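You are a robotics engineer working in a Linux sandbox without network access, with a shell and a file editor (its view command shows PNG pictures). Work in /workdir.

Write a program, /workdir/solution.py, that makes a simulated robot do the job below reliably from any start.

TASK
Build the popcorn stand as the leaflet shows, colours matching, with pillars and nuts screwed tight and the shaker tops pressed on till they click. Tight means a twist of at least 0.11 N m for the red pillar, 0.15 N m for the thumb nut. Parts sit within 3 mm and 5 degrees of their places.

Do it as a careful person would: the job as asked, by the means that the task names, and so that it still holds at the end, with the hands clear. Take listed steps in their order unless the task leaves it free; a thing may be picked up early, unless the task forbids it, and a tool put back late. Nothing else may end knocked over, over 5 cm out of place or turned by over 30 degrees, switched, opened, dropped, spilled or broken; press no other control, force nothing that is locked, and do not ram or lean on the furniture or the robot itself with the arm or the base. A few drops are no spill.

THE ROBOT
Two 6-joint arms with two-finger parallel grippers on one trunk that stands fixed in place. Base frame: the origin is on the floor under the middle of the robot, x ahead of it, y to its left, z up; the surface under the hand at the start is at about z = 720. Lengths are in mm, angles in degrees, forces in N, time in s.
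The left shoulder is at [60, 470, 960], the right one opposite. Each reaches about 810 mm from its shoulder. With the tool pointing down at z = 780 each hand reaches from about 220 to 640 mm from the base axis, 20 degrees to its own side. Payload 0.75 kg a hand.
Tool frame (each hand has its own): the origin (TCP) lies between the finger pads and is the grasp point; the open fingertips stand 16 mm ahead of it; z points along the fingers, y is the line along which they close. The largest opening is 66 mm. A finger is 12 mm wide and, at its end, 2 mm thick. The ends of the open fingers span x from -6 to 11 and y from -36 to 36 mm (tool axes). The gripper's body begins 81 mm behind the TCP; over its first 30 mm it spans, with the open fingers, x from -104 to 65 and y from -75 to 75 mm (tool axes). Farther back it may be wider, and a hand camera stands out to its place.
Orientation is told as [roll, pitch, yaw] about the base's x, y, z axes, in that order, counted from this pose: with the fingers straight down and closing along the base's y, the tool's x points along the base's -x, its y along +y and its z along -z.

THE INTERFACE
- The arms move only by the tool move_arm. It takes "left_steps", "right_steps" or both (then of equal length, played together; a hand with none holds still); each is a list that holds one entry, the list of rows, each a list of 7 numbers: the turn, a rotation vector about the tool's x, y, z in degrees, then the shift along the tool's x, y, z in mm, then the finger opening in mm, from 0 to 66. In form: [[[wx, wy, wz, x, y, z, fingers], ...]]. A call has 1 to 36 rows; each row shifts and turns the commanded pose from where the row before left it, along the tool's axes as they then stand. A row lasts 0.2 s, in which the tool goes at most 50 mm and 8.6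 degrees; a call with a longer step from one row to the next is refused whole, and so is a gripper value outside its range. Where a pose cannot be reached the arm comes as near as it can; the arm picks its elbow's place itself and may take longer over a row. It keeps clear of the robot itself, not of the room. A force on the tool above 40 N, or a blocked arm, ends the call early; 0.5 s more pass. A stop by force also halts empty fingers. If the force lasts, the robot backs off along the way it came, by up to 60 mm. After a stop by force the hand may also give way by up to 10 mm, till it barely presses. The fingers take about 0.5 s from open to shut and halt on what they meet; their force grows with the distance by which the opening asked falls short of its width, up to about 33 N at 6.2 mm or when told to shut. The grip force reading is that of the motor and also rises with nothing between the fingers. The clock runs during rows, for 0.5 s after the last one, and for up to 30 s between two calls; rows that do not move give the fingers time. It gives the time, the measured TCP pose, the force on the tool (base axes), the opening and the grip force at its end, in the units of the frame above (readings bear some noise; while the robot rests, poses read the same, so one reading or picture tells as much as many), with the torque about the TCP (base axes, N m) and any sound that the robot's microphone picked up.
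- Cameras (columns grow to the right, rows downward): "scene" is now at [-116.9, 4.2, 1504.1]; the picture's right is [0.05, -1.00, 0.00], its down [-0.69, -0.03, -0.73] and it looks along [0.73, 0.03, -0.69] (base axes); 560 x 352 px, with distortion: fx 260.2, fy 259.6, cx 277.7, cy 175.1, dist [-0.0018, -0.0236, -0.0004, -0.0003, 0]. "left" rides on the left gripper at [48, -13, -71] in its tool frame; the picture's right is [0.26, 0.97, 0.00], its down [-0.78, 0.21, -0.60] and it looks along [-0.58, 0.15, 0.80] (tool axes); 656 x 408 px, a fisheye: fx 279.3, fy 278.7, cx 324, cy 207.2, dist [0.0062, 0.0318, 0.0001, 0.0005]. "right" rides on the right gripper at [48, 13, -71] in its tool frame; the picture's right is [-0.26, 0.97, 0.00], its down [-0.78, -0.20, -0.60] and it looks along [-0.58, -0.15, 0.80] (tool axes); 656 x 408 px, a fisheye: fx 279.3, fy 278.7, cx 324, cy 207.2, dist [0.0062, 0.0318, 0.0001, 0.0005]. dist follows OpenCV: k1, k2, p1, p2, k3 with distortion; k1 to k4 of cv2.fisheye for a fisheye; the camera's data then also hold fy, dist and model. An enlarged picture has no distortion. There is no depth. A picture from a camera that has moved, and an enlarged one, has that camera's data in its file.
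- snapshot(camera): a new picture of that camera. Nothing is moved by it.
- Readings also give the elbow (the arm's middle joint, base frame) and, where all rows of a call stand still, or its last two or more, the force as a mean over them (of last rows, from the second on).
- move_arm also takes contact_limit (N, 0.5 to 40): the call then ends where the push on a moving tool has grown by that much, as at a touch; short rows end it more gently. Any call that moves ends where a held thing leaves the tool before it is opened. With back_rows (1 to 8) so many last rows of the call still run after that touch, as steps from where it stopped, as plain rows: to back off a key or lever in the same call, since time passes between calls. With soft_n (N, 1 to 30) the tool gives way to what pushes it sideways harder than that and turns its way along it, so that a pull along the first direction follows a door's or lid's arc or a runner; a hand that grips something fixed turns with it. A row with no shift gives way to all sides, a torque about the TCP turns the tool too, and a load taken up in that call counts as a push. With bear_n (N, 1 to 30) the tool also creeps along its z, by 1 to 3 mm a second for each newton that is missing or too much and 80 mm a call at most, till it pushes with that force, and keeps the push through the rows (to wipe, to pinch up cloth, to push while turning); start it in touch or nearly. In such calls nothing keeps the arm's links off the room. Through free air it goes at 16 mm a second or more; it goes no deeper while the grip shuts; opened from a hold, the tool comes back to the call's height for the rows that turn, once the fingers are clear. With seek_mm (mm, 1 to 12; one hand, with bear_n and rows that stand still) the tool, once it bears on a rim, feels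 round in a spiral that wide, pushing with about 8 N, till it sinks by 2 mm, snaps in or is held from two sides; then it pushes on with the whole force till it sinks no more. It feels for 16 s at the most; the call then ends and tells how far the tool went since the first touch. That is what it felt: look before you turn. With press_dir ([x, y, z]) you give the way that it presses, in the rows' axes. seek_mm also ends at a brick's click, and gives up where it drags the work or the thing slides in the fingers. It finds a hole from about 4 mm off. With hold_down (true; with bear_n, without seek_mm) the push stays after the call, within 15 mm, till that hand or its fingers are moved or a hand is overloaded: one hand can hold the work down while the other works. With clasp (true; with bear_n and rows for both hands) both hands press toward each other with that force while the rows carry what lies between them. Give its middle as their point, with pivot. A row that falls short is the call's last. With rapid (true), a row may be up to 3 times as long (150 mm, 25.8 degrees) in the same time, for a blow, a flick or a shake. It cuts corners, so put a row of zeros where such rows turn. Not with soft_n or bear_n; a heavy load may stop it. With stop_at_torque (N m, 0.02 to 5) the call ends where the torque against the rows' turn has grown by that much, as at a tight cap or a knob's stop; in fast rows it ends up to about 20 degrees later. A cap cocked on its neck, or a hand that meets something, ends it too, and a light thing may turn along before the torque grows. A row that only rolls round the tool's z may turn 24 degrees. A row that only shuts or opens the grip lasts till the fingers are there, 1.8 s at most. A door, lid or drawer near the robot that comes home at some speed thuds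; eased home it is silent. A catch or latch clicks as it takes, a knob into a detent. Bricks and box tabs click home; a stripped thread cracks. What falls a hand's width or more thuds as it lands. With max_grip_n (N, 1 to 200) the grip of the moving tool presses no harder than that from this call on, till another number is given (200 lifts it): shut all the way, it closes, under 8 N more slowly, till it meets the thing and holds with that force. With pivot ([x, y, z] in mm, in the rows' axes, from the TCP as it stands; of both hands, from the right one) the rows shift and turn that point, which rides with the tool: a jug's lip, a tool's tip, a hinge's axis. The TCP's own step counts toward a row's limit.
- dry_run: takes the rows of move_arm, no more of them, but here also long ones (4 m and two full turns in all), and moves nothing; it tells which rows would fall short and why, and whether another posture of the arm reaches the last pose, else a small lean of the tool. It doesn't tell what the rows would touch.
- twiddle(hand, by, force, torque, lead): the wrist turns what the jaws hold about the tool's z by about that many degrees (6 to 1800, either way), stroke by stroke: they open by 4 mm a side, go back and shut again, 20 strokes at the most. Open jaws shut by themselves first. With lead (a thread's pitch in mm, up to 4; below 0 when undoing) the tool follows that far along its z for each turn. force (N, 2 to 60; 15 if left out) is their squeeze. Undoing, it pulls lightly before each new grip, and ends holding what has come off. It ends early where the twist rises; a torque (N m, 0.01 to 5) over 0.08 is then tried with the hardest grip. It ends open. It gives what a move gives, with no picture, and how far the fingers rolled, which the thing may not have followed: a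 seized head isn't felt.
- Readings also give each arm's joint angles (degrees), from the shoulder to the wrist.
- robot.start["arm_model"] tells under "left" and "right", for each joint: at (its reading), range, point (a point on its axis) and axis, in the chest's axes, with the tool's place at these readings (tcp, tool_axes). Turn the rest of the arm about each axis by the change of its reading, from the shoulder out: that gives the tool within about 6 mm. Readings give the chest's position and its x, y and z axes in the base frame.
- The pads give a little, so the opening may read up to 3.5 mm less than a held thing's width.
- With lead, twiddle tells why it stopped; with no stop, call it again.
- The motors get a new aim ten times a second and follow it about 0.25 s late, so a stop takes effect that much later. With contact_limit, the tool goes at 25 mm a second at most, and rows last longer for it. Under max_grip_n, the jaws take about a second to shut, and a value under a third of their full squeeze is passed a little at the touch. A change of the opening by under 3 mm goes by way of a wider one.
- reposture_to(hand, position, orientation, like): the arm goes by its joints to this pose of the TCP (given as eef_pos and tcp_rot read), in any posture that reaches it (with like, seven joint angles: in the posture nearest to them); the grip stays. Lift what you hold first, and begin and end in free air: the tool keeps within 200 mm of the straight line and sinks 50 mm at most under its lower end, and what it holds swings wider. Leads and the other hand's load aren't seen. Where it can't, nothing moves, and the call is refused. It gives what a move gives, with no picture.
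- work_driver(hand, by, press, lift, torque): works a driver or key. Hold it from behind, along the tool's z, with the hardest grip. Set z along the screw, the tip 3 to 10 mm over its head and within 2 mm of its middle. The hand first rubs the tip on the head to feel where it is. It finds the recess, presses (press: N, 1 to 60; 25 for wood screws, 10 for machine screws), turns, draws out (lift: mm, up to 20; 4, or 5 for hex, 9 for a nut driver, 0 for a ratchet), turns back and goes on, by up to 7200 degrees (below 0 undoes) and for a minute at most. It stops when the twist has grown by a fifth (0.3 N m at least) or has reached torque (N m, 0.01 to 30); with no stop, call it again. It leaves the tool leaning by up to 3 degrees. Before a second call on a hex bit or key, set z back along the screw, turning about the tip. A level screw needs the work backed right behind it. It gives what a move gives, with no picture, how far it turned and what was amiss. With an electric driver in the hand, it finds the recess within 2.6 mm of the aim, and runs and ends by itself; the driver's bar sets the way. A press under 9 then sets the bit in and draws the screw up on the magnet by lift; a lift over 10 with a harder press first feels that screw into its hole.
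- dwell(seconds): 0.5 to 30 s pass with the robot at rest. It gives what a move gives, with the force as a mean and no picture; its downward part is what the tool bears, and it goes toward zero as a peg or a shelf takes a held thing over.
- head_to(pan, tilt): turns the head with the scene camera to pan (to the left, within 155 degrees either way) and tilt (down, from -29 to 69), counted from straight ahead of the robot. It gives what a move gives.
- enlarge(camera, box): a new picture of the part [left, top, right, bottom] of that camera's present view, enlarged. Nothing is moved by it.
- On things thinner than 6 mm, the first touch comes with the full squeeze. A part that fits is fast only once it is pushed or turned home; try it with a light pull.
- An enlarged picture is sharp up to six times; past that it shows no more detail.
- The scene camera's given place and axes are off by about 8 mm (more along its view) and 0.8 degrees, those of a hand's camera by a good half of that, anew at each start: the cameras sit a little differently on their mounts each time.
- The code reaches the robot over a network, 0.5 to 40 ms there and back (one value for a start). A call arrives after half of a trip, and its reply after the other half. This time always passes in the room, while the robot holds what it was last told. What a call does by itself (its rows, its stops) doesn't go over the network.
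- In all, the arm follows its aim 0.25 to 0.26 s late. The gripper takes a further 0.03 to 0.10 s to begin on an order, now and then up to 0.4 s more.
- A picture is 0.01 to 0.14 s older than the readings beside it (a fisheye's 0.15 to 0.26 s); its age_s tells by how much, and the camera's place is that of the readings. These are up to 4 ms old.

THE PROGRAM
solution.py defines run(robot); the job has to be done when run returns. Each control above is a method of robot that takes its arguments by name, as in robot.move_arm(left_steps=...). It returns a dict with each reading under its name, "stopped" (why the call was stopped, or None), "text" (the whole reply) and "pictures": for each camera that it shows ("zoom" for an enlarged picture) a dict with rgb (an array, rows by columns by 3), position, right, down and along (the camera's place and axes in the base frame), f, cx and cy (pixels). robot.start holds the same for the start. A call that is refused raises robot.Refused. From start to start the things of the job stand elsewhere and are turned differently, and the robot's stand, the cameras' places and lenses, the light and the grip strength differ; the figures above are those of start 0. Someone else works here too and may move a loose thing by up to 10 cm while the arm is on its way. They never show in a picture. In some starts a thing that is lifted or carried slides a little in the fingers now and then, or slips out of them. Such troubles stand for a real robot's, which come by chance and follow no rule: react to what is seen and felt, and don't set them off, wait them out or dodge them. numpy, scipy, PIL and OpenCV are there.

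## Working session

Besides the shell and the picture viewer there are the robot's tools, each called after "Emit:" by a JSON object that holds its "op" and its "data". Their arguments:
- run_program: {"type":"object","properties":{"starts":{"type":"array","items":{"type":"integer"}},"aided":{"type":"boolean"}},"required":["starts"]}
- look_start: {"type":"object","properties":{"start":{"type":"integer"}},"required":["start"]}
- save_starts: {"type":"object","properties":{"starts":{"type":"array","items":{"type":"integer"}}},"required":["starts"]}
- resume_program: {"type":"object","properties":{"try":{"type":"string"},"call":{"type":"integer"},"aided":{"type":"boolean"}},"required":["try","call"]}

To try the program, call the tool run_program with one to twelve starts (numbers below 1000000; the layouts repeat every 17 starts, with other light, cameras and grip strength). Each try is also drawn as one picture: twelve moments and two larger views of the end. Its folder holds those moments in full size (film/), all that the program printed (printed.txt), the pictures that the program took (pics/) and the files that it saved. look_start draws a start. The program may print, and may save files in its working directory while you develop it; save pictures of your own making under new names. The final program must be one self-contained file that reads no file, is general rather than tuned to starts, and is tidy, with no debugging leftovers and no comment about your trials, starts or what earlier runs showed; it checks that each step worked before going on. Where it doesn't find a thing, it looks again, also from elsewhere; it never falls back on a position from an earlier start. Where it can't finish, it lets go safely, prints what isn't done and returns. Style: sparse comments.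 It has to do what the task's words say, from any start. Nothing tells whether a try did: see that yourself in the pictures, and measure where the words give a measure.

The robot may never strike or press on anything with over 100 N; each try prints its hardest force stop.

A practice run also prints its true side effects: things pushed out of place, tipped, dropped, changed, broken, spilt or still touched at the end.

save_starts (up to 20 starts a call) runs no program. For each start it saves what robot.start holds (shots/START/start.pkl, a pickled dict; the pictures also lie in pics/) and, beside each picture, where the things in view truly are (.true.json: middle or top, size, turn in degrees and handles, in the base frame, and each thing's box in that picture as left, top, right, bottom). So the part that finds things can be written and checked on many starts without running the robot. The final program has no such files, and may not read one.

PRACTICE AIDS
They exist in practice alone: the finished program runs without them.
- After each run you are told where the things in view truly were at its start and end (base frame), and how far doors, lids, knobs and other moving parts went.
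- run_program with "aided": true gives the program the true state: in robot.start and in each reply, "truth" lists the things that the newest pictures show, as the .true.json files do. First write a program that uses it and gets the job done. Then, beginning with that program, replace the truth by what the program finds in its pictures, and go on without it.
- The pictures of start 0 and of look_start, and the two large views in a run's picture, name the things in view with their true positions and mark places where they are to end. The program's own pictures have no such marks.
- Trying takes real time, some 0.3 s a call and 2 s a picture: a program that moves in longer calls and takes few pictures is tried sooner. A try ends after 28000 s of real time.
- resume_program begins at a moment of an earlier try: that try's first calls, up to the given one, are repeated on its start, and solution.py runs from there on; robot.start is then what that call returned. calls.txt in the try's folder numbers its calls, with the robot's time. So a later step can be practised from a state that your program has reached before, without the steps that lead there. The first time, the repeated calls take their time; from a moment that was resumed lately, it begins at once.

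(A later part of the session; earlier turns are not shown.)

```bash
cd /workdir; python sm.py 039 | cut -c1-1300; python turn.py 039
```

```text
== runs/039_start52
get_bearings 0@0 **15 there is no free way for the arm | get_bearings 15@9 | place_base 105@153 shift(red top) drag | left pillar 168@238 T23.5 | right pillar 256@355 shift(right pillar) T23.5 | rack 377@520 | left nut 423@569 T22.4 | right nut 559@746 shift(right nut) **710 the right nut is not between the fingers | right nut 713@957 T22.2 | sign 750@995 | blue tub 806@1052 shift(blue tub) | yellow tub 884@1148 | red tub 933@1197 seat 0.72 (-1 -1 0) a3.1 | blue shaker 977@1247 shift(blue shaker) ?1001:yellow shaker 0.47 e8 peck2 | yellow shaker 1063@1339 peck2 | red shaker 1114@1392 | blue top 1151@1431 | yellow top 1197@1477 | red top 1239@1518 | review 1283@1562 doubtful set() | retire 1287@1565 | END 1288 1576.8 1986
== runs/039_start62
get_bearings 0@0 | place_base 90@130 shift(blue top) shift(red shaker) drag drag | left pillar 219@291 ?223:right pillar 0.49 e2 T23.7 | right pillar 318@421 ?321:right pillar 0.48 e2 shift(right pillar) T23.7 | rack 447@600 | left nut 496@651 F23.1 **613 row 1 steps farther than a row can; nothing moved | left nut 616@816 T22.5 | right nut 653@859 shift(right nut) shift(right nut) shift(right nut) shift(right nut) F24.0 **905 row 1 steps farther than a row can; nothing moved | right nut 908@1182 **935 row 1 steps farther than a row can; nothing moved | right nut 938@1212 T22.5 | sign 974@1247 seat 0.97 (5 -1 0) a6.5 seat 0.97 (-1 1 0) a3.9 seat 0.93 (4 1 1) a6.6 seat 0.93 (5 0 0) a6.5 seat 0.93 (2 -3 1) a5.7 seat 0.94 (-2 -7 4) a3.6 seat 0.91 (3 1 -0) a6.4 **1086 the sign is not home and fast | sign 1086@1353 seat 0.72 (3 1 -1) a4.4 seat 0.94 (5 0 0) a6.3 seat 0.97 (-1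 1 0) a4.8 | blue tub 1152@1423 | yellow tub 1203@1478 shift(yellow tub)! shift(red tub) shift(yellow tub) seat 0.32 (-0 0 1) a2.8 seat 0.46 (0 1 1) a2.4 | red tub 1333@1624 | blue shaker 1379@1673 seat 0.52 (0 1 2) a1.1 | yellow shaker 1421@1713 | red shaker 1460@1757 | blue top 1502@1802 seat 0.88 (-0 0 -0) a3.2 | yellow top 1543@1844 | red top 1581@1886 | review 1629@1938 doubtful {'blue shaker'} | blue shaker 1
== runs/039_start7
get_bearings 0@0 | place_base 92@133 shift(yellow top) shift(right nut) drag drag | left pillar 221@287 T23.6 | right pillar 322@416 shift(right pillar) F23.6 T23.9 | rack 483@604 | left nut 529@650 F23.2 **653 row 1 steps farther than a row can; nothing moved | left nut 656@818 F23.9 **691 row 1 steps farther than a row can; nothing moved | left nut 694@863 F23.2 **728 row 1 steps farther than a row can; nothing moved | left nut 731@906 T22.4 | right nut 766@948 F22.4 **898 row 1 steps farther than a row can; nothing moved | right nut 901@1130 **921 the fingers did not shut on the right nut | right nut 924@1157 **943 the fingers did not shut on the right nut | right nut 946@1181 **966 the fingers did not shut on the right nut | right nut 969@1208 **993 row 1 steps farther than a row can; nothing moved | right nut 996@1233 **1016 the fingers did not shut on the right nut | right nut 1019@1258 **1038 the fingers did not shut on the right nut | right nut 1041@1284 T22.4 | sign 1079@1319 seat 0.98 (-0 0 -0) a3.5 | blue tub 1127@1369 ?1131:blue tub 0.33 e33 shift(blue tub) | yellow tub 1220@1471 | red tub 1271@1519 | blue shaker 1317@1567 shift(blue shaker) shift(blue shaker) | yellow shaker 1417@1681 | red shaker 1460@1730 | blue top 1502@1772 seat 0.93 (-0 0 0) a3.6 | yellow top 15
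039_start52 F 32.9 lp +0 (+0) T0.39,0.07 | rp +0 (+0) T0.22,0.12 | ln +21 (+0) T0.30,0.11 | rn +22 (+0) T0.33,0.09
039_start62 F 27.8 lp -3 (+0) T0.19,0.09 | rp -1 (+0) T0.15,0.10 | ln +25 (-1) T0.35,0.34 | rn +34 (+0) T0.42,0.13
039_start7 F 20.6 lp +0 (-1) T0.20,0.08 | rp -1 (+0) T0.17,0.12 | ln +27 (+0) T0.34,0.32 | rn +33 (+0) T0.27,0.15
```

```bash
cd /workdir; ls; wc -l src/*
```

```text
build.py
crops.py
ed.py
fitcam.py
fitkin.py
hist.py
lay.py
lg.sh
lib.py
maps.py
mock.py
mockall.sh
mont.py
mv.sh
pics
plane.py
rect.py
runs
shots
sm.py
solution.py
src
src_bak_035
src_bak_036
start0
t1.py
t2.py
t3.py
t4.py
t5.py
t6.py
tcal.py
tcal2.py
tcal3.py
tcol.py
tfind.py
tfind2.py
tik.py
tj.py
tnear.py
tplate.py
tq.py
tseat.py
tshape.py
tshape2.py
tsign.py
tspot.py
turn.py
tw.py
v
why.py
   348 src/a_arm.py
   268 src/b_shapes.py
    63 src/base0.py
   447 src/c_vision.py
   266 src/d_plan.py
    89 src/dbg.py
   353 src/e_handle.py
   348 src/f_build.py
   117 src/lab.py
    61 src/lab2.py
  2360 total
```

```bash
cd /workdir; cat src/a_arm.py
```

```text
"""Builds the popcorn stand with two arms.

Lengths are in mm and angles in degrees, in the robot's base frame.
"""
from collections import Counter, namedtuple
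from contextlib import suppress
from functools import cached_property
from itertools import combinations, product

import cv2
import numpy as np
from scipy.spatial.transform import Rotation

X, Y, Z = np.eye(3)
DOWN = np.diag([-1.0, 1.0, -1.0])


class Setback(Exception):
    """A step did not work this time."""


# ---------------------------------------------------------------- geometry

def vec(*values):
    return np.array(values, float)


def norm(v):
    return np.linalg.norm(v, axis=-1)


def unit(v):
    return v / (norm(v)[..., None] + 1e-12)


def rot(v):
    return Rotation.from_rotvec(v, degrees=True).as_matrix()


def rotvec(R):
    return Rotation.from_matrix(R).as_rotvec(degrees=True)


def about(i, j, angle):
    a = np.radians(angle)
    R = np.zeros(np.shape(a) + (3, 3))
    R[..., 3 - i - j, 3 - i - j] = 1
    R[..., i, i] = R[..., j, j] = np.cos(a)
    R[..., j, i] = np.sin(a)
    R[..., i, j] = -R[..., j, i]
    return R


def rx(angle):
    return about(1, 2, angle)


def ry(angle):
    return about(2, 0, angle)


def rz(angle):
    return about(0, 1, angle)


def heading(v):
    return np.degrees(np.arctan2(v[..., 1], v[..., 0]))


def between(a, b):
    return np.degrees(np.arccos(np.clip((unit(a) * unit(b)).sum(-1), -1, 1)))


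def wrap(angle):
    return (angle + 180) % 360 - 180


def swing(a, b):
    """The shortest rotation that takes direction a to direction b."""
    return rot(unit(np.cross(a, b) + [1e-9, 0, 0]) * between(a, b)[..., None])


# -------------------------------------------------------------------- arms

ELBOW, FOREARM, HAND = vec(59.55, 0, 300), 300.0, 199.7
UPPER_ARM, ELBOW_BEND = norm(ELBOW), between(ELBOW, Z)
LOWEST = vec(-120, -60, 21, -150, 4, -172)
HIGHEST = vec(120, 69.8, 160, 150, 123, 172)
FRICTION = vec(0.15, 0.76, 0.4, 0.13, 0.14, 0.1)
CAMERA = vec(48.05, -12.73, -70.95)
OPEN = 66.0


def chain(q):
    """Elbow, wrist, tool point and tool axes as seen from the shoulder."""
    R = rz(q[..., 0]) @ ry(q[..., 1])
    elbow = R @ ELBOW
    R = R @ ry(q[..., 2])
    wrist = elbow + R[..., 2] * FOREARM
    R = R @ rz(q[..., 3]) @ ry(q[..., 4]) @ rz(q[..., 5])
    return elbow, wrist, wrist + R[..., 2] * HAND, R


class Arm:
    """One arm, steered in true joint angles with sag and friction fed forward."""

    def __init__(self, robot, side):
        self.robot, self.side = robot, side
        self.sign = 1 if side == 'left' else -1
        self.shoulder = vec(60, 470 * self.sign, 960)
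        self.raw = np.zeros(6)
        self.correct(np.zeros(18))
        self.bias = np.zeros(6)
        self.opening = OPEN
        self.heard = ''
        self.held = self.grasp = self.cast = None
        self.slipped, self.adrift = False, True
        self.read(robot.start)
        self.aim = self.raw - self.sag(self.raw)
        picture = robot.start['pictures'][side]
        self.mount = chain(self.raw)[3].T @ camera_axes(picture)

    def correct(self, errors):
        """Sets the joint offsets and the shift and turn of the camera and of the shoulder."""
        self.errors = errors
        self.origin, self.stance = self.shoulder + errors[12:15], rot(errors[15:])
        self.update()

    def forward(self, q):
        _, _, p, R = chain(q)
        return self.origin + p @ self.stance.T, self.stance @ R

    def inverse(self, p, R, least_bend=0.0):
        R = self.stance.T @ R
        w = (p - self.origin) @ self.stance - HAND * R[..., 2]
        c = (norm(w) ** 2 - UPPER_ARM ** 2 - FOREARM ** 2) / (2 * UPPER_ARM * FOREARM)
        bend = np.maximum(np.arccos(np.clip(c, -1, 1)), np.radians(least_bend))
        lift = np.arctan2(FOREARM * np.sin(bend), UPPER_ARM + FOREARM * np.cos(bend))
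        q1, q2 = heading(w), between(w, Z) - np.degrees(lift) - ELBOW_BEND
        q3 = np.degrees(bend) + ELBOW_BEND
        M = np.swapaxes(rz(q1) @ ry(q2 + q3), -1, -2) @ R
        q6 = heading(M[..., 2, :] * [-1, 1, 1])
        return np.stack([q1, q2, q3, heading(M[..., 2]), between(M[..., 2], Z), q6], -1)

    def reaches(self, q, margin=0.0):
        q, spare = q - self.errors[:6], margin * vec(1, 0.3, 1, 1, 1, 1)
        return ((q > LOWEST + spare) & (q < HIGHEST - spare)).all(-1) & (self.bulge(q) < 55 - 2 * margin)

    def bulge(self, q):
        """How far an upper arm that leans back stands out to the side."""
        turn, lean = np.sin(np.radians([q[..., 0], q[..., 1]]))
        return self.sign * ELBOW[2] * turn * np.minimum(lean, 0)

    def jacobian(self, q, tip=np.zeros(3)):
        p, R = self.forward(q + np.vstack([np.zeros(6), np.eye(6) * 0.01]))
        p = p + R @ tip
        return np.hstack([p[1:] - p[0], rotvec(R[1:] @ R[0].T)]).T / 0.01

    @staticmethod
    def sag(q):
        a, b, c = np.sin(np.radians([q[1] + ELBOW_BEND, q[1] + q[2], q[1] + q[2] + q[4]]))
        return vec(0, 0.82 * a + 0.6 * b + 0.21 * c, 0.4 * b + 0.09 * c, 0, 0.1 * b + 0.3 * c, 0)

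    def camera(self, raw, errors):
        _, _, p, R = chain(raw + errors[:6])
        eye = p + R @ (CAMERA * [1, self.sign, 1] + errors[6:9])
        stance = rot(errors[15:])
        return (self.shoulder + errors[12:15] + stance @ eye,
                stance @ R @ rot(errors[9:12]) @ self.mount)

    def read(self, reply):
        """Takes in a reply; the rounded joint readings are refined by the pose."""
        def get(name):
            return np.array(reply[f'{self.side}_{name}'], float)
        q = get('joint angles')[[0, 1, 3, 4, 5, 6]]
        q[[0, 3, 5]] *= -self.sign
        _, _, p, R = chain(q)
        told = Rotation.from_euler('xyz', get('tcp_rot'), degrees=True).as_matrix() @ DOWN
        weight = vec(0.4, 0.4, 0.4, 1, 1, 1)
        J = self.jacobian(q) * weight[:, None]
        miss = np.r_[get('eef_pos') - self.shoulder - p, rotvec(told @ R.T)] * weight
        self.raw = q + np.linalg.solve(J.T @ J + np.eye(6), J.T @ miss)
        self.force, self.torque = get('wrist_force'), get('wrist_torque')
        self.width = float(get('gripper_width'))
        self.stopped = reply.get('stopped')
        self.heard += str(reply.get('heard') or '')
        self.reply = reply  #dbg
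        self.update()

    def update(self):
        self.q = self.raw + self.errors[:6]
        self.p, self.R = self.forward(self.q)

    def anchor(self):
        """Sets the commanded pose anew, so that it is known exactly."""
        aim = self.raw - self.sag(self.raw)
        _, _, p, R = chain(aim)
        like = np.insert(self.raw * [-self.sign, 1, 1, -self.sign, 1, -self.sign], 2, 0)
        turn = Rotation.from_matrix(R @ DOWN).as_euler('xyz', degrees=True)
        with suppress(self.robot.Refused):
            self.read(self.robot.reposture_to(hand=self.side, position=(p + self.shoulder).tolist(),
                                              orientation=turn.tolist(), like=like.tolist()))
            self.aim, self.bias, self.adrift = aim, np.zeros(6), False

    def send(self, aims, **options):
        """Plays commanded joint angles as rows; False if the robot stopped."""
        rows = []
        for aim in aims:
            (p0, R0), (p1, R1) = self.forward(self.aim), self.forward(aim)
            turn = rotvec(R0.T @ R1)
            limit = 23.5 if norm(turn[:2]) < 1e-4 and norm((R0.T @ (p1 - p0))[:2]) < 1e-3 else 8.5
            n = int(max(norm(turn) / limit, norm(p1 - p0) / 49)) + 1
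            for i in range(n):
                shift = (R0 @ rot(turn * i / n)).T @ (p1 - p0) / n
                rows.append(np.r_[turn / n, shift, self.opening].round(4).tolist())
            self.aim = np.array(aim)
        for i in range(0, len(rows), 36):
            reply = self.robot.move_arm(**{self.side + '_steps': [rows[i:i + 36]]}, **options)
            self.read(reply)
            self.stopped = self.stopped or next((k for k in reply if 'out of reach' in k), None)
            log_move(self, len(rows))
            if self.stopped:
                self.slipped = 'left the tool' in self.stopped
                self.aim, self.adrift = self.raw.copy(), True
                return False
        return True

    def lag(self):
        """How far each joint's command runs ahead of the joint."""
        return self.aim + self.sag(self.raw) - self.bias - self.raw

    def follow(self, path, free=True, **options):
        """Moves through true joint angles; free moves also train the bias."""
        lead, last, aims = np.clip(self.lag(), -FRICTION, FRICTION), self.q, []
        start = self.q
        for q in path:
            lead = np.clip(lead + (q - last) * 16, -FRICTION, FRICTION)
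            aims.append(q - self.errors[:6] - self.sag(q) + self.bias + lead)
            last = q
        done = self.send(aims, **options)
        if done and free:
            driven = (abs(lead) >= FRICTION) & (abs(last - start) > 0.03)
            self.bias = np.clip(self.bias + 0.35 * driven * (last - self.q), -0.8, 0.8)
        return done

    def line(self, p, R, step=10.0, start=None):
        """Joint angles along a straight line of the tool."""
        q = self.q if start is None else start
        p0, R0 = self.forward(q)
        turn = rotvec(R @ R0.T)
        n = int(max(norm(p - p0) / step, norm(turn) / 7)) + 1
        t = np.arange(1, n + 1)[:, None] / n
        return self.inverse(p0 + (p - p0) * t, rot(turn * t) @ R0)

    def rise(self, q, height):
        """Joint angles that lead straight up to a height, as nearly as the arm can."""
        p, R = self.forward(q)
        if height < p[2] + 2:
            return q[None]
        path = self.inverse(np.linspace(p, vec(*p[:2], height), int((height - p[2]) / 30) + 2)[1:], R, 12)
        return np.vstack([q, np.clip(path, LOWEST + self.errors[:6], HIGHEST + self.errors[:6])])

    def arc(self, a, b, bow=0.0):
        """Joint angles along a line of the joints, bowed sideways by the first joint."""
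        def at(t):
            return a + np.outer(t, b - a) + np.outer(4 * t * (1 - t), [bow, 0, 0, 0, 0, 0])
        q = at(np.linspace(0, 1, 13))
        p, R = self.forward(q)
        turns = norm(rotvec(R[1:] @ np.swapaxes(R[:-1], 1, 2)))
        n = int(12 * max(norm(np.diff(p, axis=0)).max() / 42, turns.max() / 7.6,
                         abs(np.diff(q[:, :3], axis=0)).max() / 7)) + 1
        return at(np.arange(1, n + 1) / n)

    def slide(self, p, R=None, step=10.0, **options):
        path = self.line(p, self.R if R is None else R, step)
        if not self.reaches(path, -2.5).all():
            raise Setback('a place is out of reach')
        return self.follow(path, **options)

    def settle(self, p, R, within=0.6, tip=np.zeros(3), height=1.5, turn=1.0, tries=6):
        """Corrects in free air until the tool's point `tip` stands where it should."""
        weight = 1 / vec(within, within, height, 1, 1, turn)
        for _ in range(tries):
            miss = np.r_[p + R @ tip - self.p - self.R @ tip, rotvec(R @ self.R.T)] * weight
            if max(norm(miss[:2]), abs(miss[2]), norm(miss[3:5]), abs(miss[5])) < 1:
                return
            J = self.jacobian(self.q, tip) * weight[:, None]
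            options = []
            for used in range(8):
                joints = [j for j in range(6) if j > 2 or used >> j & 1]
                change = np.zeros(6)
                A = J[:, joints]
                change[joints] = np.linalg.solve(A.T @ A + 0.05 * np.eye(len(joints)), A.T @ miss)
                options.append((norm(J @ change - miss) ** 2 + 0.2 * len(joints), change))
            change = min(options, key=lambda option: option[0])[1]
            if not self.follow([self.q + 0.9 * change * (abs(change) > 0.04)]):
                return

    def lower(self, p, R, step=2.5, push=6.0):
        """Sinks to p in short steps until something bears; gives the height left."""
        z = self.p[2]
        while self.p[2] > p[2] + 1 and z > self.p[2] - push:
            z = min(z, self.p[2]) - min(step, max(self.p[2] - p[2], 1.5))
            q = self.inverse(vec(*p[:2], z), R)
            q[3:] = self.inverse(vec(*p[:2], max(z, self.p[2] - step)), R)[3:]
            if not self.follow([q], free=False):
                break
        return self.p[2] - p[2]

    def clicked(self):
        return 'snap' in self.heard or 'click' in self.heard

    def press(self, push):
        """Bears down ever harder, without drifting aside, until something clicks."""
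        p, R, aside = self.p, self.R, np.zeros(3)
        for depth in np.arange(4, push + 1, 2):
            aside = np.clip(aside + 0.8 * (p - self.p) * [1, 1, 0], -8, 8)
            q = self.inverse(vec(*p[:2], self.p[2] - depth) + aside, R)
            q[3:] = self.inverse(vec(*p[:2], self.p[2]), R)[3:]
            if self.clicked() or not self.follow([q], free=False):
                break

    def roll(self, angle, sink=0.0, step=23.0, **options):
        """Turns about the tool's axis."""
        n = int(abs(angle) / step) + 1
        p, R = self.forward(self.aim)
        t = np.arange(1, n + 1) / n
        return self.send(self.inverse(p + np.outer(t * sink, R[:, 2]), R @ rz(t * angle)), **options)

    def twist(self):
        """The torque against a tightening turn of the tool."""
        return -self.torque @ self.R[:, 2]

    def let_go(self, opening):
        """Stops pressing on whatever the tool touches, without turning back, and opens."""
        self.send([np.r_[(self.raw - self.sag(self.raw) + self.bias)[:5], self.aim[5]]])
        self.fingers(opening)
        if self.adrift:
            self.anchor()

    def fingers(self, opening, **options):
        self.opening = float(np.clip(opening, 0, OPEN))
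        self.send([self.aim] * 2, **options)


def camera_axes(picture):
    u, _, v = np.linalg.svd(np.c_[picture['right'], picture['down'], picture['along']])
    return u @ v
```

```bash
cd /workdir; cat src/f_build.py
```

```text
# ---------------------------------------------------------------- building

ATTEMPTS = 10
STIFF = 0.09
PROOF_FACTORS = (1.45, 1.45, 1.3, 1.2, 1.1, 1.1)
WORK_ZONE = Block(-160, -130, 0, 160, 100, 100)


class Builder(Handler):
    """Carries out the leaflet's steps."""

    def __init__(self, robot):
        super().__init__(robot)
        self.takers = {name: getattr(self, seat.side) for name, seat in SEATS.items()}
        self.fast, self.unproven, self.cleared = set(), set(), Counter()

    def get_bearings(self):
        """Finds everything, and calibrates the arms and cameras on the base."""
        self.things, self.scene_error = {}, np.zeros(6)
        top = self.survey()
        base, score = find_plate(top, Thing('base', BASE, TABLE * Z), range(0, 360, 4),
                                 (290, -260), (660, 200))
        log('   found base', base.p, heading(base.R[:, 0]), score)
        if score < SEEN:
            raise Setback('the base is nowhere to be seen')
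        self.note(base, *find_fixtures(top))
        shots = []
        for arm in self.arms:
            for q in self.varied_views(arm, base.middle, 9):
                self.go(arm, q, 60)
                view = self.look(arm)
                shots.append((arm, arm.raw, view))
        base, error, scores = calibrate(self.arms, shots, top, base)
        log_calibration(self, shots, top, base, scores)
        if np.median(scores.reshape(2, -1), axis=1).min() < 0.55:
            for arm in self.arms:
                arm.correct(np.zeros(18))
            raise Setback('the cameras could not be calibrated')
        self.scene_error = error
        self.note(base, *find_fixtures(top))
        self.sure.add('base')
        self.catch_up()
        for kind in ('pillar', 'nut'):
            pair = [self.things.pop(name) for name in list(self.things) if name.endswith(kind)]
            for side, thing in zip(STUDS, sorted(pair, key=lambda thing: -thing.p[1])):
                thing.name = f'{side} {kind}'
                self.note(thing)

    def seat(self, name):
        """A part as it sits on the finished stand."""
        base, thing = self.things['base'], self.things.get(name) or self.parts[name]
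        return thing.at(SEATS[name].place, rx(90 * (thing.shape is SIGN))).moved(base.p, base.R)

    def note_stand(self, base):
        self.note(base.at(vec(*base.p[:2], TABLE), rz(heading(base.R[:, 0]))))
        self.note(*map(self.seat, self.begun & set(self.things)))

    def place_base(self, slack=1.0):
        """Slides the base to where both arms reach it, clearing its way first."""
        for _ in range(30):
            self.note_stand(self.locate('base'))
            path = self.base_path()
            zone = Thing('zone', WORK_ZONE, path[-1].p, path[-1].R)
            there = (norm(path[0].p - path[-1].p) < 12 * slack
                     and between(path[0].R[:, 0], path[-1].R[:, 0]) < 3 * slack)
            self.keep_out = [zone] if there else [zone, *path[:2:-2]]
            blockers = [thing for thing in self.loose(self.due if there else None)
                        if self.cleared[thing.name] < 3
                        and min(pose.distance(thing.cloud).min() for pose in self.keep_out) < 16]
            if blockers:
                name = min(blockers, key=lambda thing: thing.middle[0]).name
                self.cleared[name] += 1
                self.shift(name, self.takers[name])
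            elif there:
                return
            elif all(map(self.parked, self.arms)):
                self.drag(path)
            else:
                self.catch_up()
        raise Setback('the base does not come to its place')

    def drag(self, path):
        """Slides the base along as much of the path as one grip allows."""
        way, count = self.way_to_drag(path)
        log('  drag', way.arm.side, count, 'of', len(path))
        arm = way.arm
        self.grip(way)
        q = np.array([arm.inverse(*tool_pose(arm.held, pose.p, pose.R)) for pose in path[1:count]])
        going, ahead = arm.follow(q, free=False), 0
        for _ in range(2):
            ahead = ahead + np.clip(0.7 * (q[-1] - arm.q), -4, 4)
            going = going and arm.follow([q[-1] + ahead], free=False)
        self.release(arm)

    def sight(self, view, name):
        """A part's seat as it shows in a picture."""
        base, score = self.refit([view], self.things['base'], (3, 3, 1, 0.3, 0.3, 1), 250,
                                 pivot=self.seat(name).p)
        if score < 0.3:
            self.sure.discard('base')
            raise Setback('the stand is no longer where it was')
        self.note_stand(base)
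        level, guide = self.things['base'], self.things[SEATS[name].guide]
        seat = self.seat(name).within(guide.p, guide.R)
        guide = guide.within(level.p, level.R).moved(base.p, base.R)
        found, score = self.refit([view], guide, (1, 1, 0.5, 0.2, 0.2, 0.3), 0, pivot=guide.place(seat.p))
        guide = found if score > 0.55 else guide
        return seat.moved(guide.p, guide.R)

    def aim(self, arm, name):
        """The pose of the tool in which the part that it holds is on its seat."""
        view = self.look(arm)
        self.check_hold(arm, view)
        seat, R = self.sight(view, name), arm.R @ arm.held.R
        turn = seat.R if isinstance(seat.shape, Plate) else swing(R[:, 2], seat.R[:, 2]) @ R
        return tool_pose(arm.held, seat.p, turn)

    def insert(self, arm, name):
        """Brings the held part over its seat and tries until it goes on or in."""
        shape, (_, _, _, entry, rest) = arm.held.shape, SEATS[name]
        way = self.way_to_mount(arm, arm.grasp._replace(held=arm.held), self.seat(name))
        if not way:
            raise Setback(f'the {name} cannot be mounted as it is held')
        p, R = tool_pose(arm.held, way.thing.p, way.thing.R)
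        self.go(arm, arm.inverse(p + (entry + 22) * Z, R))
        self.begun.add(name)
        arm.heard = ''
        p, R = self.aim(arm, name)
        scatter = self.things['base'].R * ([0.2, 0.4, 0] if shape is SIGN else [0.4, 0.4, 0])
        drop = entry if shape is RACK else min(entry - rest, 10)
        for attempt in range(30):
            arm.slide(p + (entry + 4) * Z, R, 6)
            p, R = self.aim(arm, name)
            p = p + scatter @ rz(68.75 * attempt)[:, 1] * np.sqrt(attempt) * (attempt % 2 == 0)
            log('  insert', name, attempt, p)
            arm.settle(p + (entry + 2) * Z, R, 1.2 if shape is TUB else 0.5, arm.held.p, 1,
                       0.2 if shape is RACK else 1)
            left = arm.lower(p + (entry - drop - 2) * Z, R, push=9 if shape is TOP else 4) - 2
            if left < min(drop / 2, 4):
                return
        raise Setback(f'the {name} does not go into its place')

    def push_home(self, arm, name):
        shape, left = arm.held.shape, (arm.held.moved(arm.p, arm.R).p - self.seat(name).p)[2]
        arm.lower(arm.p - (left + 4) * Z, arm.R, 2.5 if shape is SIGN else 4, 4)
        if shape is SIGN:
            self.straighten(arm, name)
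        if shape is TOP:
            arm.press(16)
        if shape is not TOP or arm.clicked():
            self.fast.add(name)
        self.release(arm, snug(arm.grasp).opening)

    def straighten(self, arm, name):
        """Lets the sign go upright; it has play in its slot."""
        height = arm.p[2] + 1
        for _ in range(6):
            p, R = self.aim(arm, name)
            arm.settle(vec(*p[:2], height), R, 0.5, height=1, turn=0.7)
            arm.fingers(arm.grasp.opening)
            found, _, lean = self.on_seat(self.look(arm), name)
            if not found or lean < 3:
                return
            arm.fingers(0)

    def stroke(self, arm, turn, step, torque):
        """Turns the part in the fingers; tells whether it came to resist with that torque."""
        if not arm.roll(turn, turn / 360, step, stop_at_torque=torque) and 'torque' not in arm.stopped:
            raise Setback(arm.stopped)
        return bool(arm.stopped)

    def regrip(self, arm, part, deeper=0.0):
        """Lets go, turns back, and shuts the fingers centred on the part; gives the part."""
        seat, base = self.seat(part.name), self.things['base']
        height = seat.p[2] + WAISTS[part.shape][0][0] + 10
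        arm.let_go(snug(arm.grasp).opening)
        R = swing(arm.R[:, 2], -Z) @ arm.R @ rz(-135 - arm.q[5])
        arm.roll(-135 - arm.q[5], arm.p[2] - height)
        part = seat.at(vec(*arm.p[:2], max(part.p[2] - 0.75, seat.p[2])))
        part, score = self.refit([self.look(arm)], part, (3, 3, 1, 0.5, 0.5, 0), 200)
        if score < 0.35:
            raise Setback(f'the {part.name} is not between the fingers')
        self.note_stand(base.at(base.p + part.p - seat.p))
        arm.settle(vec(*part.p[:2], height - deeper), R, 0.8, height=0.6 if deeper else 1, turn=5)
        arm.fingers(0)
        return part

    def screw(self, arm, name):
        """Turns the held part until it is stiff, then with a deeper grip until it proves tight."""
        part, factors, tight = arm.held.moved(arm.p, arm.R), list(PROOF_FACTORS), False
        arm.held = None
        self.note(self.seat(name))
        for _ in range(20):
            if self.stroke(arm, max(135 - arm.q[5], 10), 14, STIFF):
                part = self.regrip(arm, part, min(7.5 - len(factors) / 2, 5.5))
                tight = self.stroke(arm, 23.9, 4, factors.pop(0) * TIGHT[part.shape])
                log('  stroke test', tight, arm.width)
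            if tight or not factors:
                break
            part = self.regrip(arm, part)
        else:
            raise Setback(f'the {name} does not grow tight')
        if tight:
            # A stop leaves the wrist twisting backward.
            arm.roll(5)
        else:
            self.unproven.add(name)
        self.fast.add(name)
        arm.let_go(snug(arm.grasp).opening)
        self.withdraw(arm)

    def on_seat(self, view, name):
        """A part as it is seen on or near its seat, or None; its offset and its lean."""
        seat = self.sight(view, name)
        fits = [self.refit([view], seat.at(seat.p + height * Z), spread) for height, spread in (
            (0, (1.5, 1.5, 1.5, 3, 3, 0.5)), (min(SEATS[name].entry, 14) / 2, (2, 2, 4, 5, 5, 1)))]
        found, score = fits[int(fits[1][1] > fits[0][1] + 0.1)]
        score *= 1 if seat.shape is NUT else may_be(found, view)
        offset, lean = found.middle - seat.middle, between(found.R[:, 2], seat.R[:, 2])
        log('  on seat', name, round(score, 2), offset, lean.round(1))
        return found if score > 0.45 else None, offset, lean

    def glances(self, arm, place):
        """Yields a picture from where the hand is, if it is near, and then from other sides."""
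        if norm(arm.p - place) < 150:
            yield self.look(arm)
        arm.opening = OPEN
        yield from self.look_at(arm, place, 2, 190, 25)

    def confirm(self, arm, name):
        """Makes sure that a part is in its place; tells whether it is also home and fast."""
        seat, seen = self.seat(name), None
        spare = 0 if name in self.fast else SEATS[name].rest + 2
        self.note(seat)
        if name in self.fast and seat.shape in TIGHT:
            return True
        for view in self.glances(arm, seat.middle):
            found, offset, lean = self.on_seat(view, name)
            if found and max(norm(offset[:2]), abs(offset[2]) - spare) < 3.5 and lean < 4 + spare:
                return name in self.fast
            if found and isinstance(seat.shape, Plate) and offset[2] < 2.5 and lean < 9:
                return seat.shape is RACK
            seen = found or seen
        self.begun.discard(name)
        self.fast.discard(name)
        self.lose(rested(seat, TABLE))
        self.note(*filter(None, [seen]))
        raise Setback(f'the {name} is not in its place')

    def regain(self, arm, name):
        """Grips a part that is in its place."""
        seat = self.seat(name)
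        way = next(filter(None, (self.way_to_mount(arm, g, seat) for g in grasps(seat, True))), None)
        if not way:
            raise Setback(f'the place of the {name} cannot be reached')
        self.grip(way)

    def mount(self, name):
        self.due, arm = name, self.takers[name]
        self.place_base(2.5)
        if name not in self.begun:
            self.fetch(name, self.seat(name))
            self.insert(arm, name)
        elif not self.confirm(arm, name):
            self.regain(arm, name)
        if arm.held:
            (self.screw if arm.held.shape in TIGHT else self.push_home)(arm, name)
            if not self.confirm(arm, name):
                raise Setback(f'the {name} is not home and fast')
        self.mounted.add(name)
        self.sure.add(name)

    def review(self):
        """Looks the stand over and takes back the parts that no longer seem to be in place."""
        doubtful = {name for name in self.mounted if self.things[name].shape not in (RACK, *TIGHT)}
        self.right.opening = OPEN
        for view in self.look_at(self.right, self.things['base'].middle + 50 * Z, 3, 240, 25):
            for name in sorted(doubtful):
                found, offset, lean = self.on_seat(view, name)
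                if found and norm(offset) < 3.5 and lean < 4:
                    doubtful.remove(name)
            if not doubtful:
                break
        log('  doubtful', doubtful)
        self.mounted -= doubtful

    def recover(self):
        """Frees the hands after a setback, and doubts where things are."""
        self.sure &= self.mounted
        for arm in self.arms:
            if arm.held and not self.still_holds(arm):
                self.lose(rested(arm.held.moved(arm.p, arm.R), TABLE))
                arm.held = None
            if arm.held:
                self.begun.discard(arm.held.name)
                if arm.p[2] < TABLE + 200:
                    self.lift(arm)
                self.set_aside(arm, self.takers[arm.held.name])
            elif arm.opening < OPEN and not self.parked(arm):
                arm.let_go(max(arm.opening, arm.width + 12))
                self.withdraw(arm)
            arm.adrift = True

    def persist(self, step, *arguments):
        for attempt in range(ATTEMPTS):
            try:
                if attempt:
                    self.recover()
                log_step(self, step.__name__, *arguments)
                return step(*arguments)
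            except (Setback, self.robot.Refused) as setback:
                log_setback(self, setback)
                if attempt == ATTEMPTS - 1:
                    raise

    def build(self):
        self.persist(self.get_bearings)
        self.persist(self.place_base)
        self.mount_all()
        self.persist(self.review)
        self.mount_all()

    def retire(self):
        """Puts down whatever is held and takes both hands clear."""
        if any(arm.opening == 0 for arm in self.arms):
            self.recover()
        for arm in self.arms:
            self.park(arm)

    def mount_all(self):
        for name in SEATS:
            if name not in self.mounted:
                self.persist(self.mount, name)


def run(robot):
    builder = Builder(robot)
    try:
        builder.build()
    except (Setback, robot.Refused) as setback:
        missing = ', '.join(name for name in SEATS if name not in builder.mounted)
        print(f'Stopped because {setback}. Not mounted: {missing}.')
    for name in sorted(builder.unproven):
        print(f'The {name} is turned home, but the fingers slipped before it proved tight.')
    with suppress(Setback, robot.Refused):
        builder.persist(builder.retire)
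```

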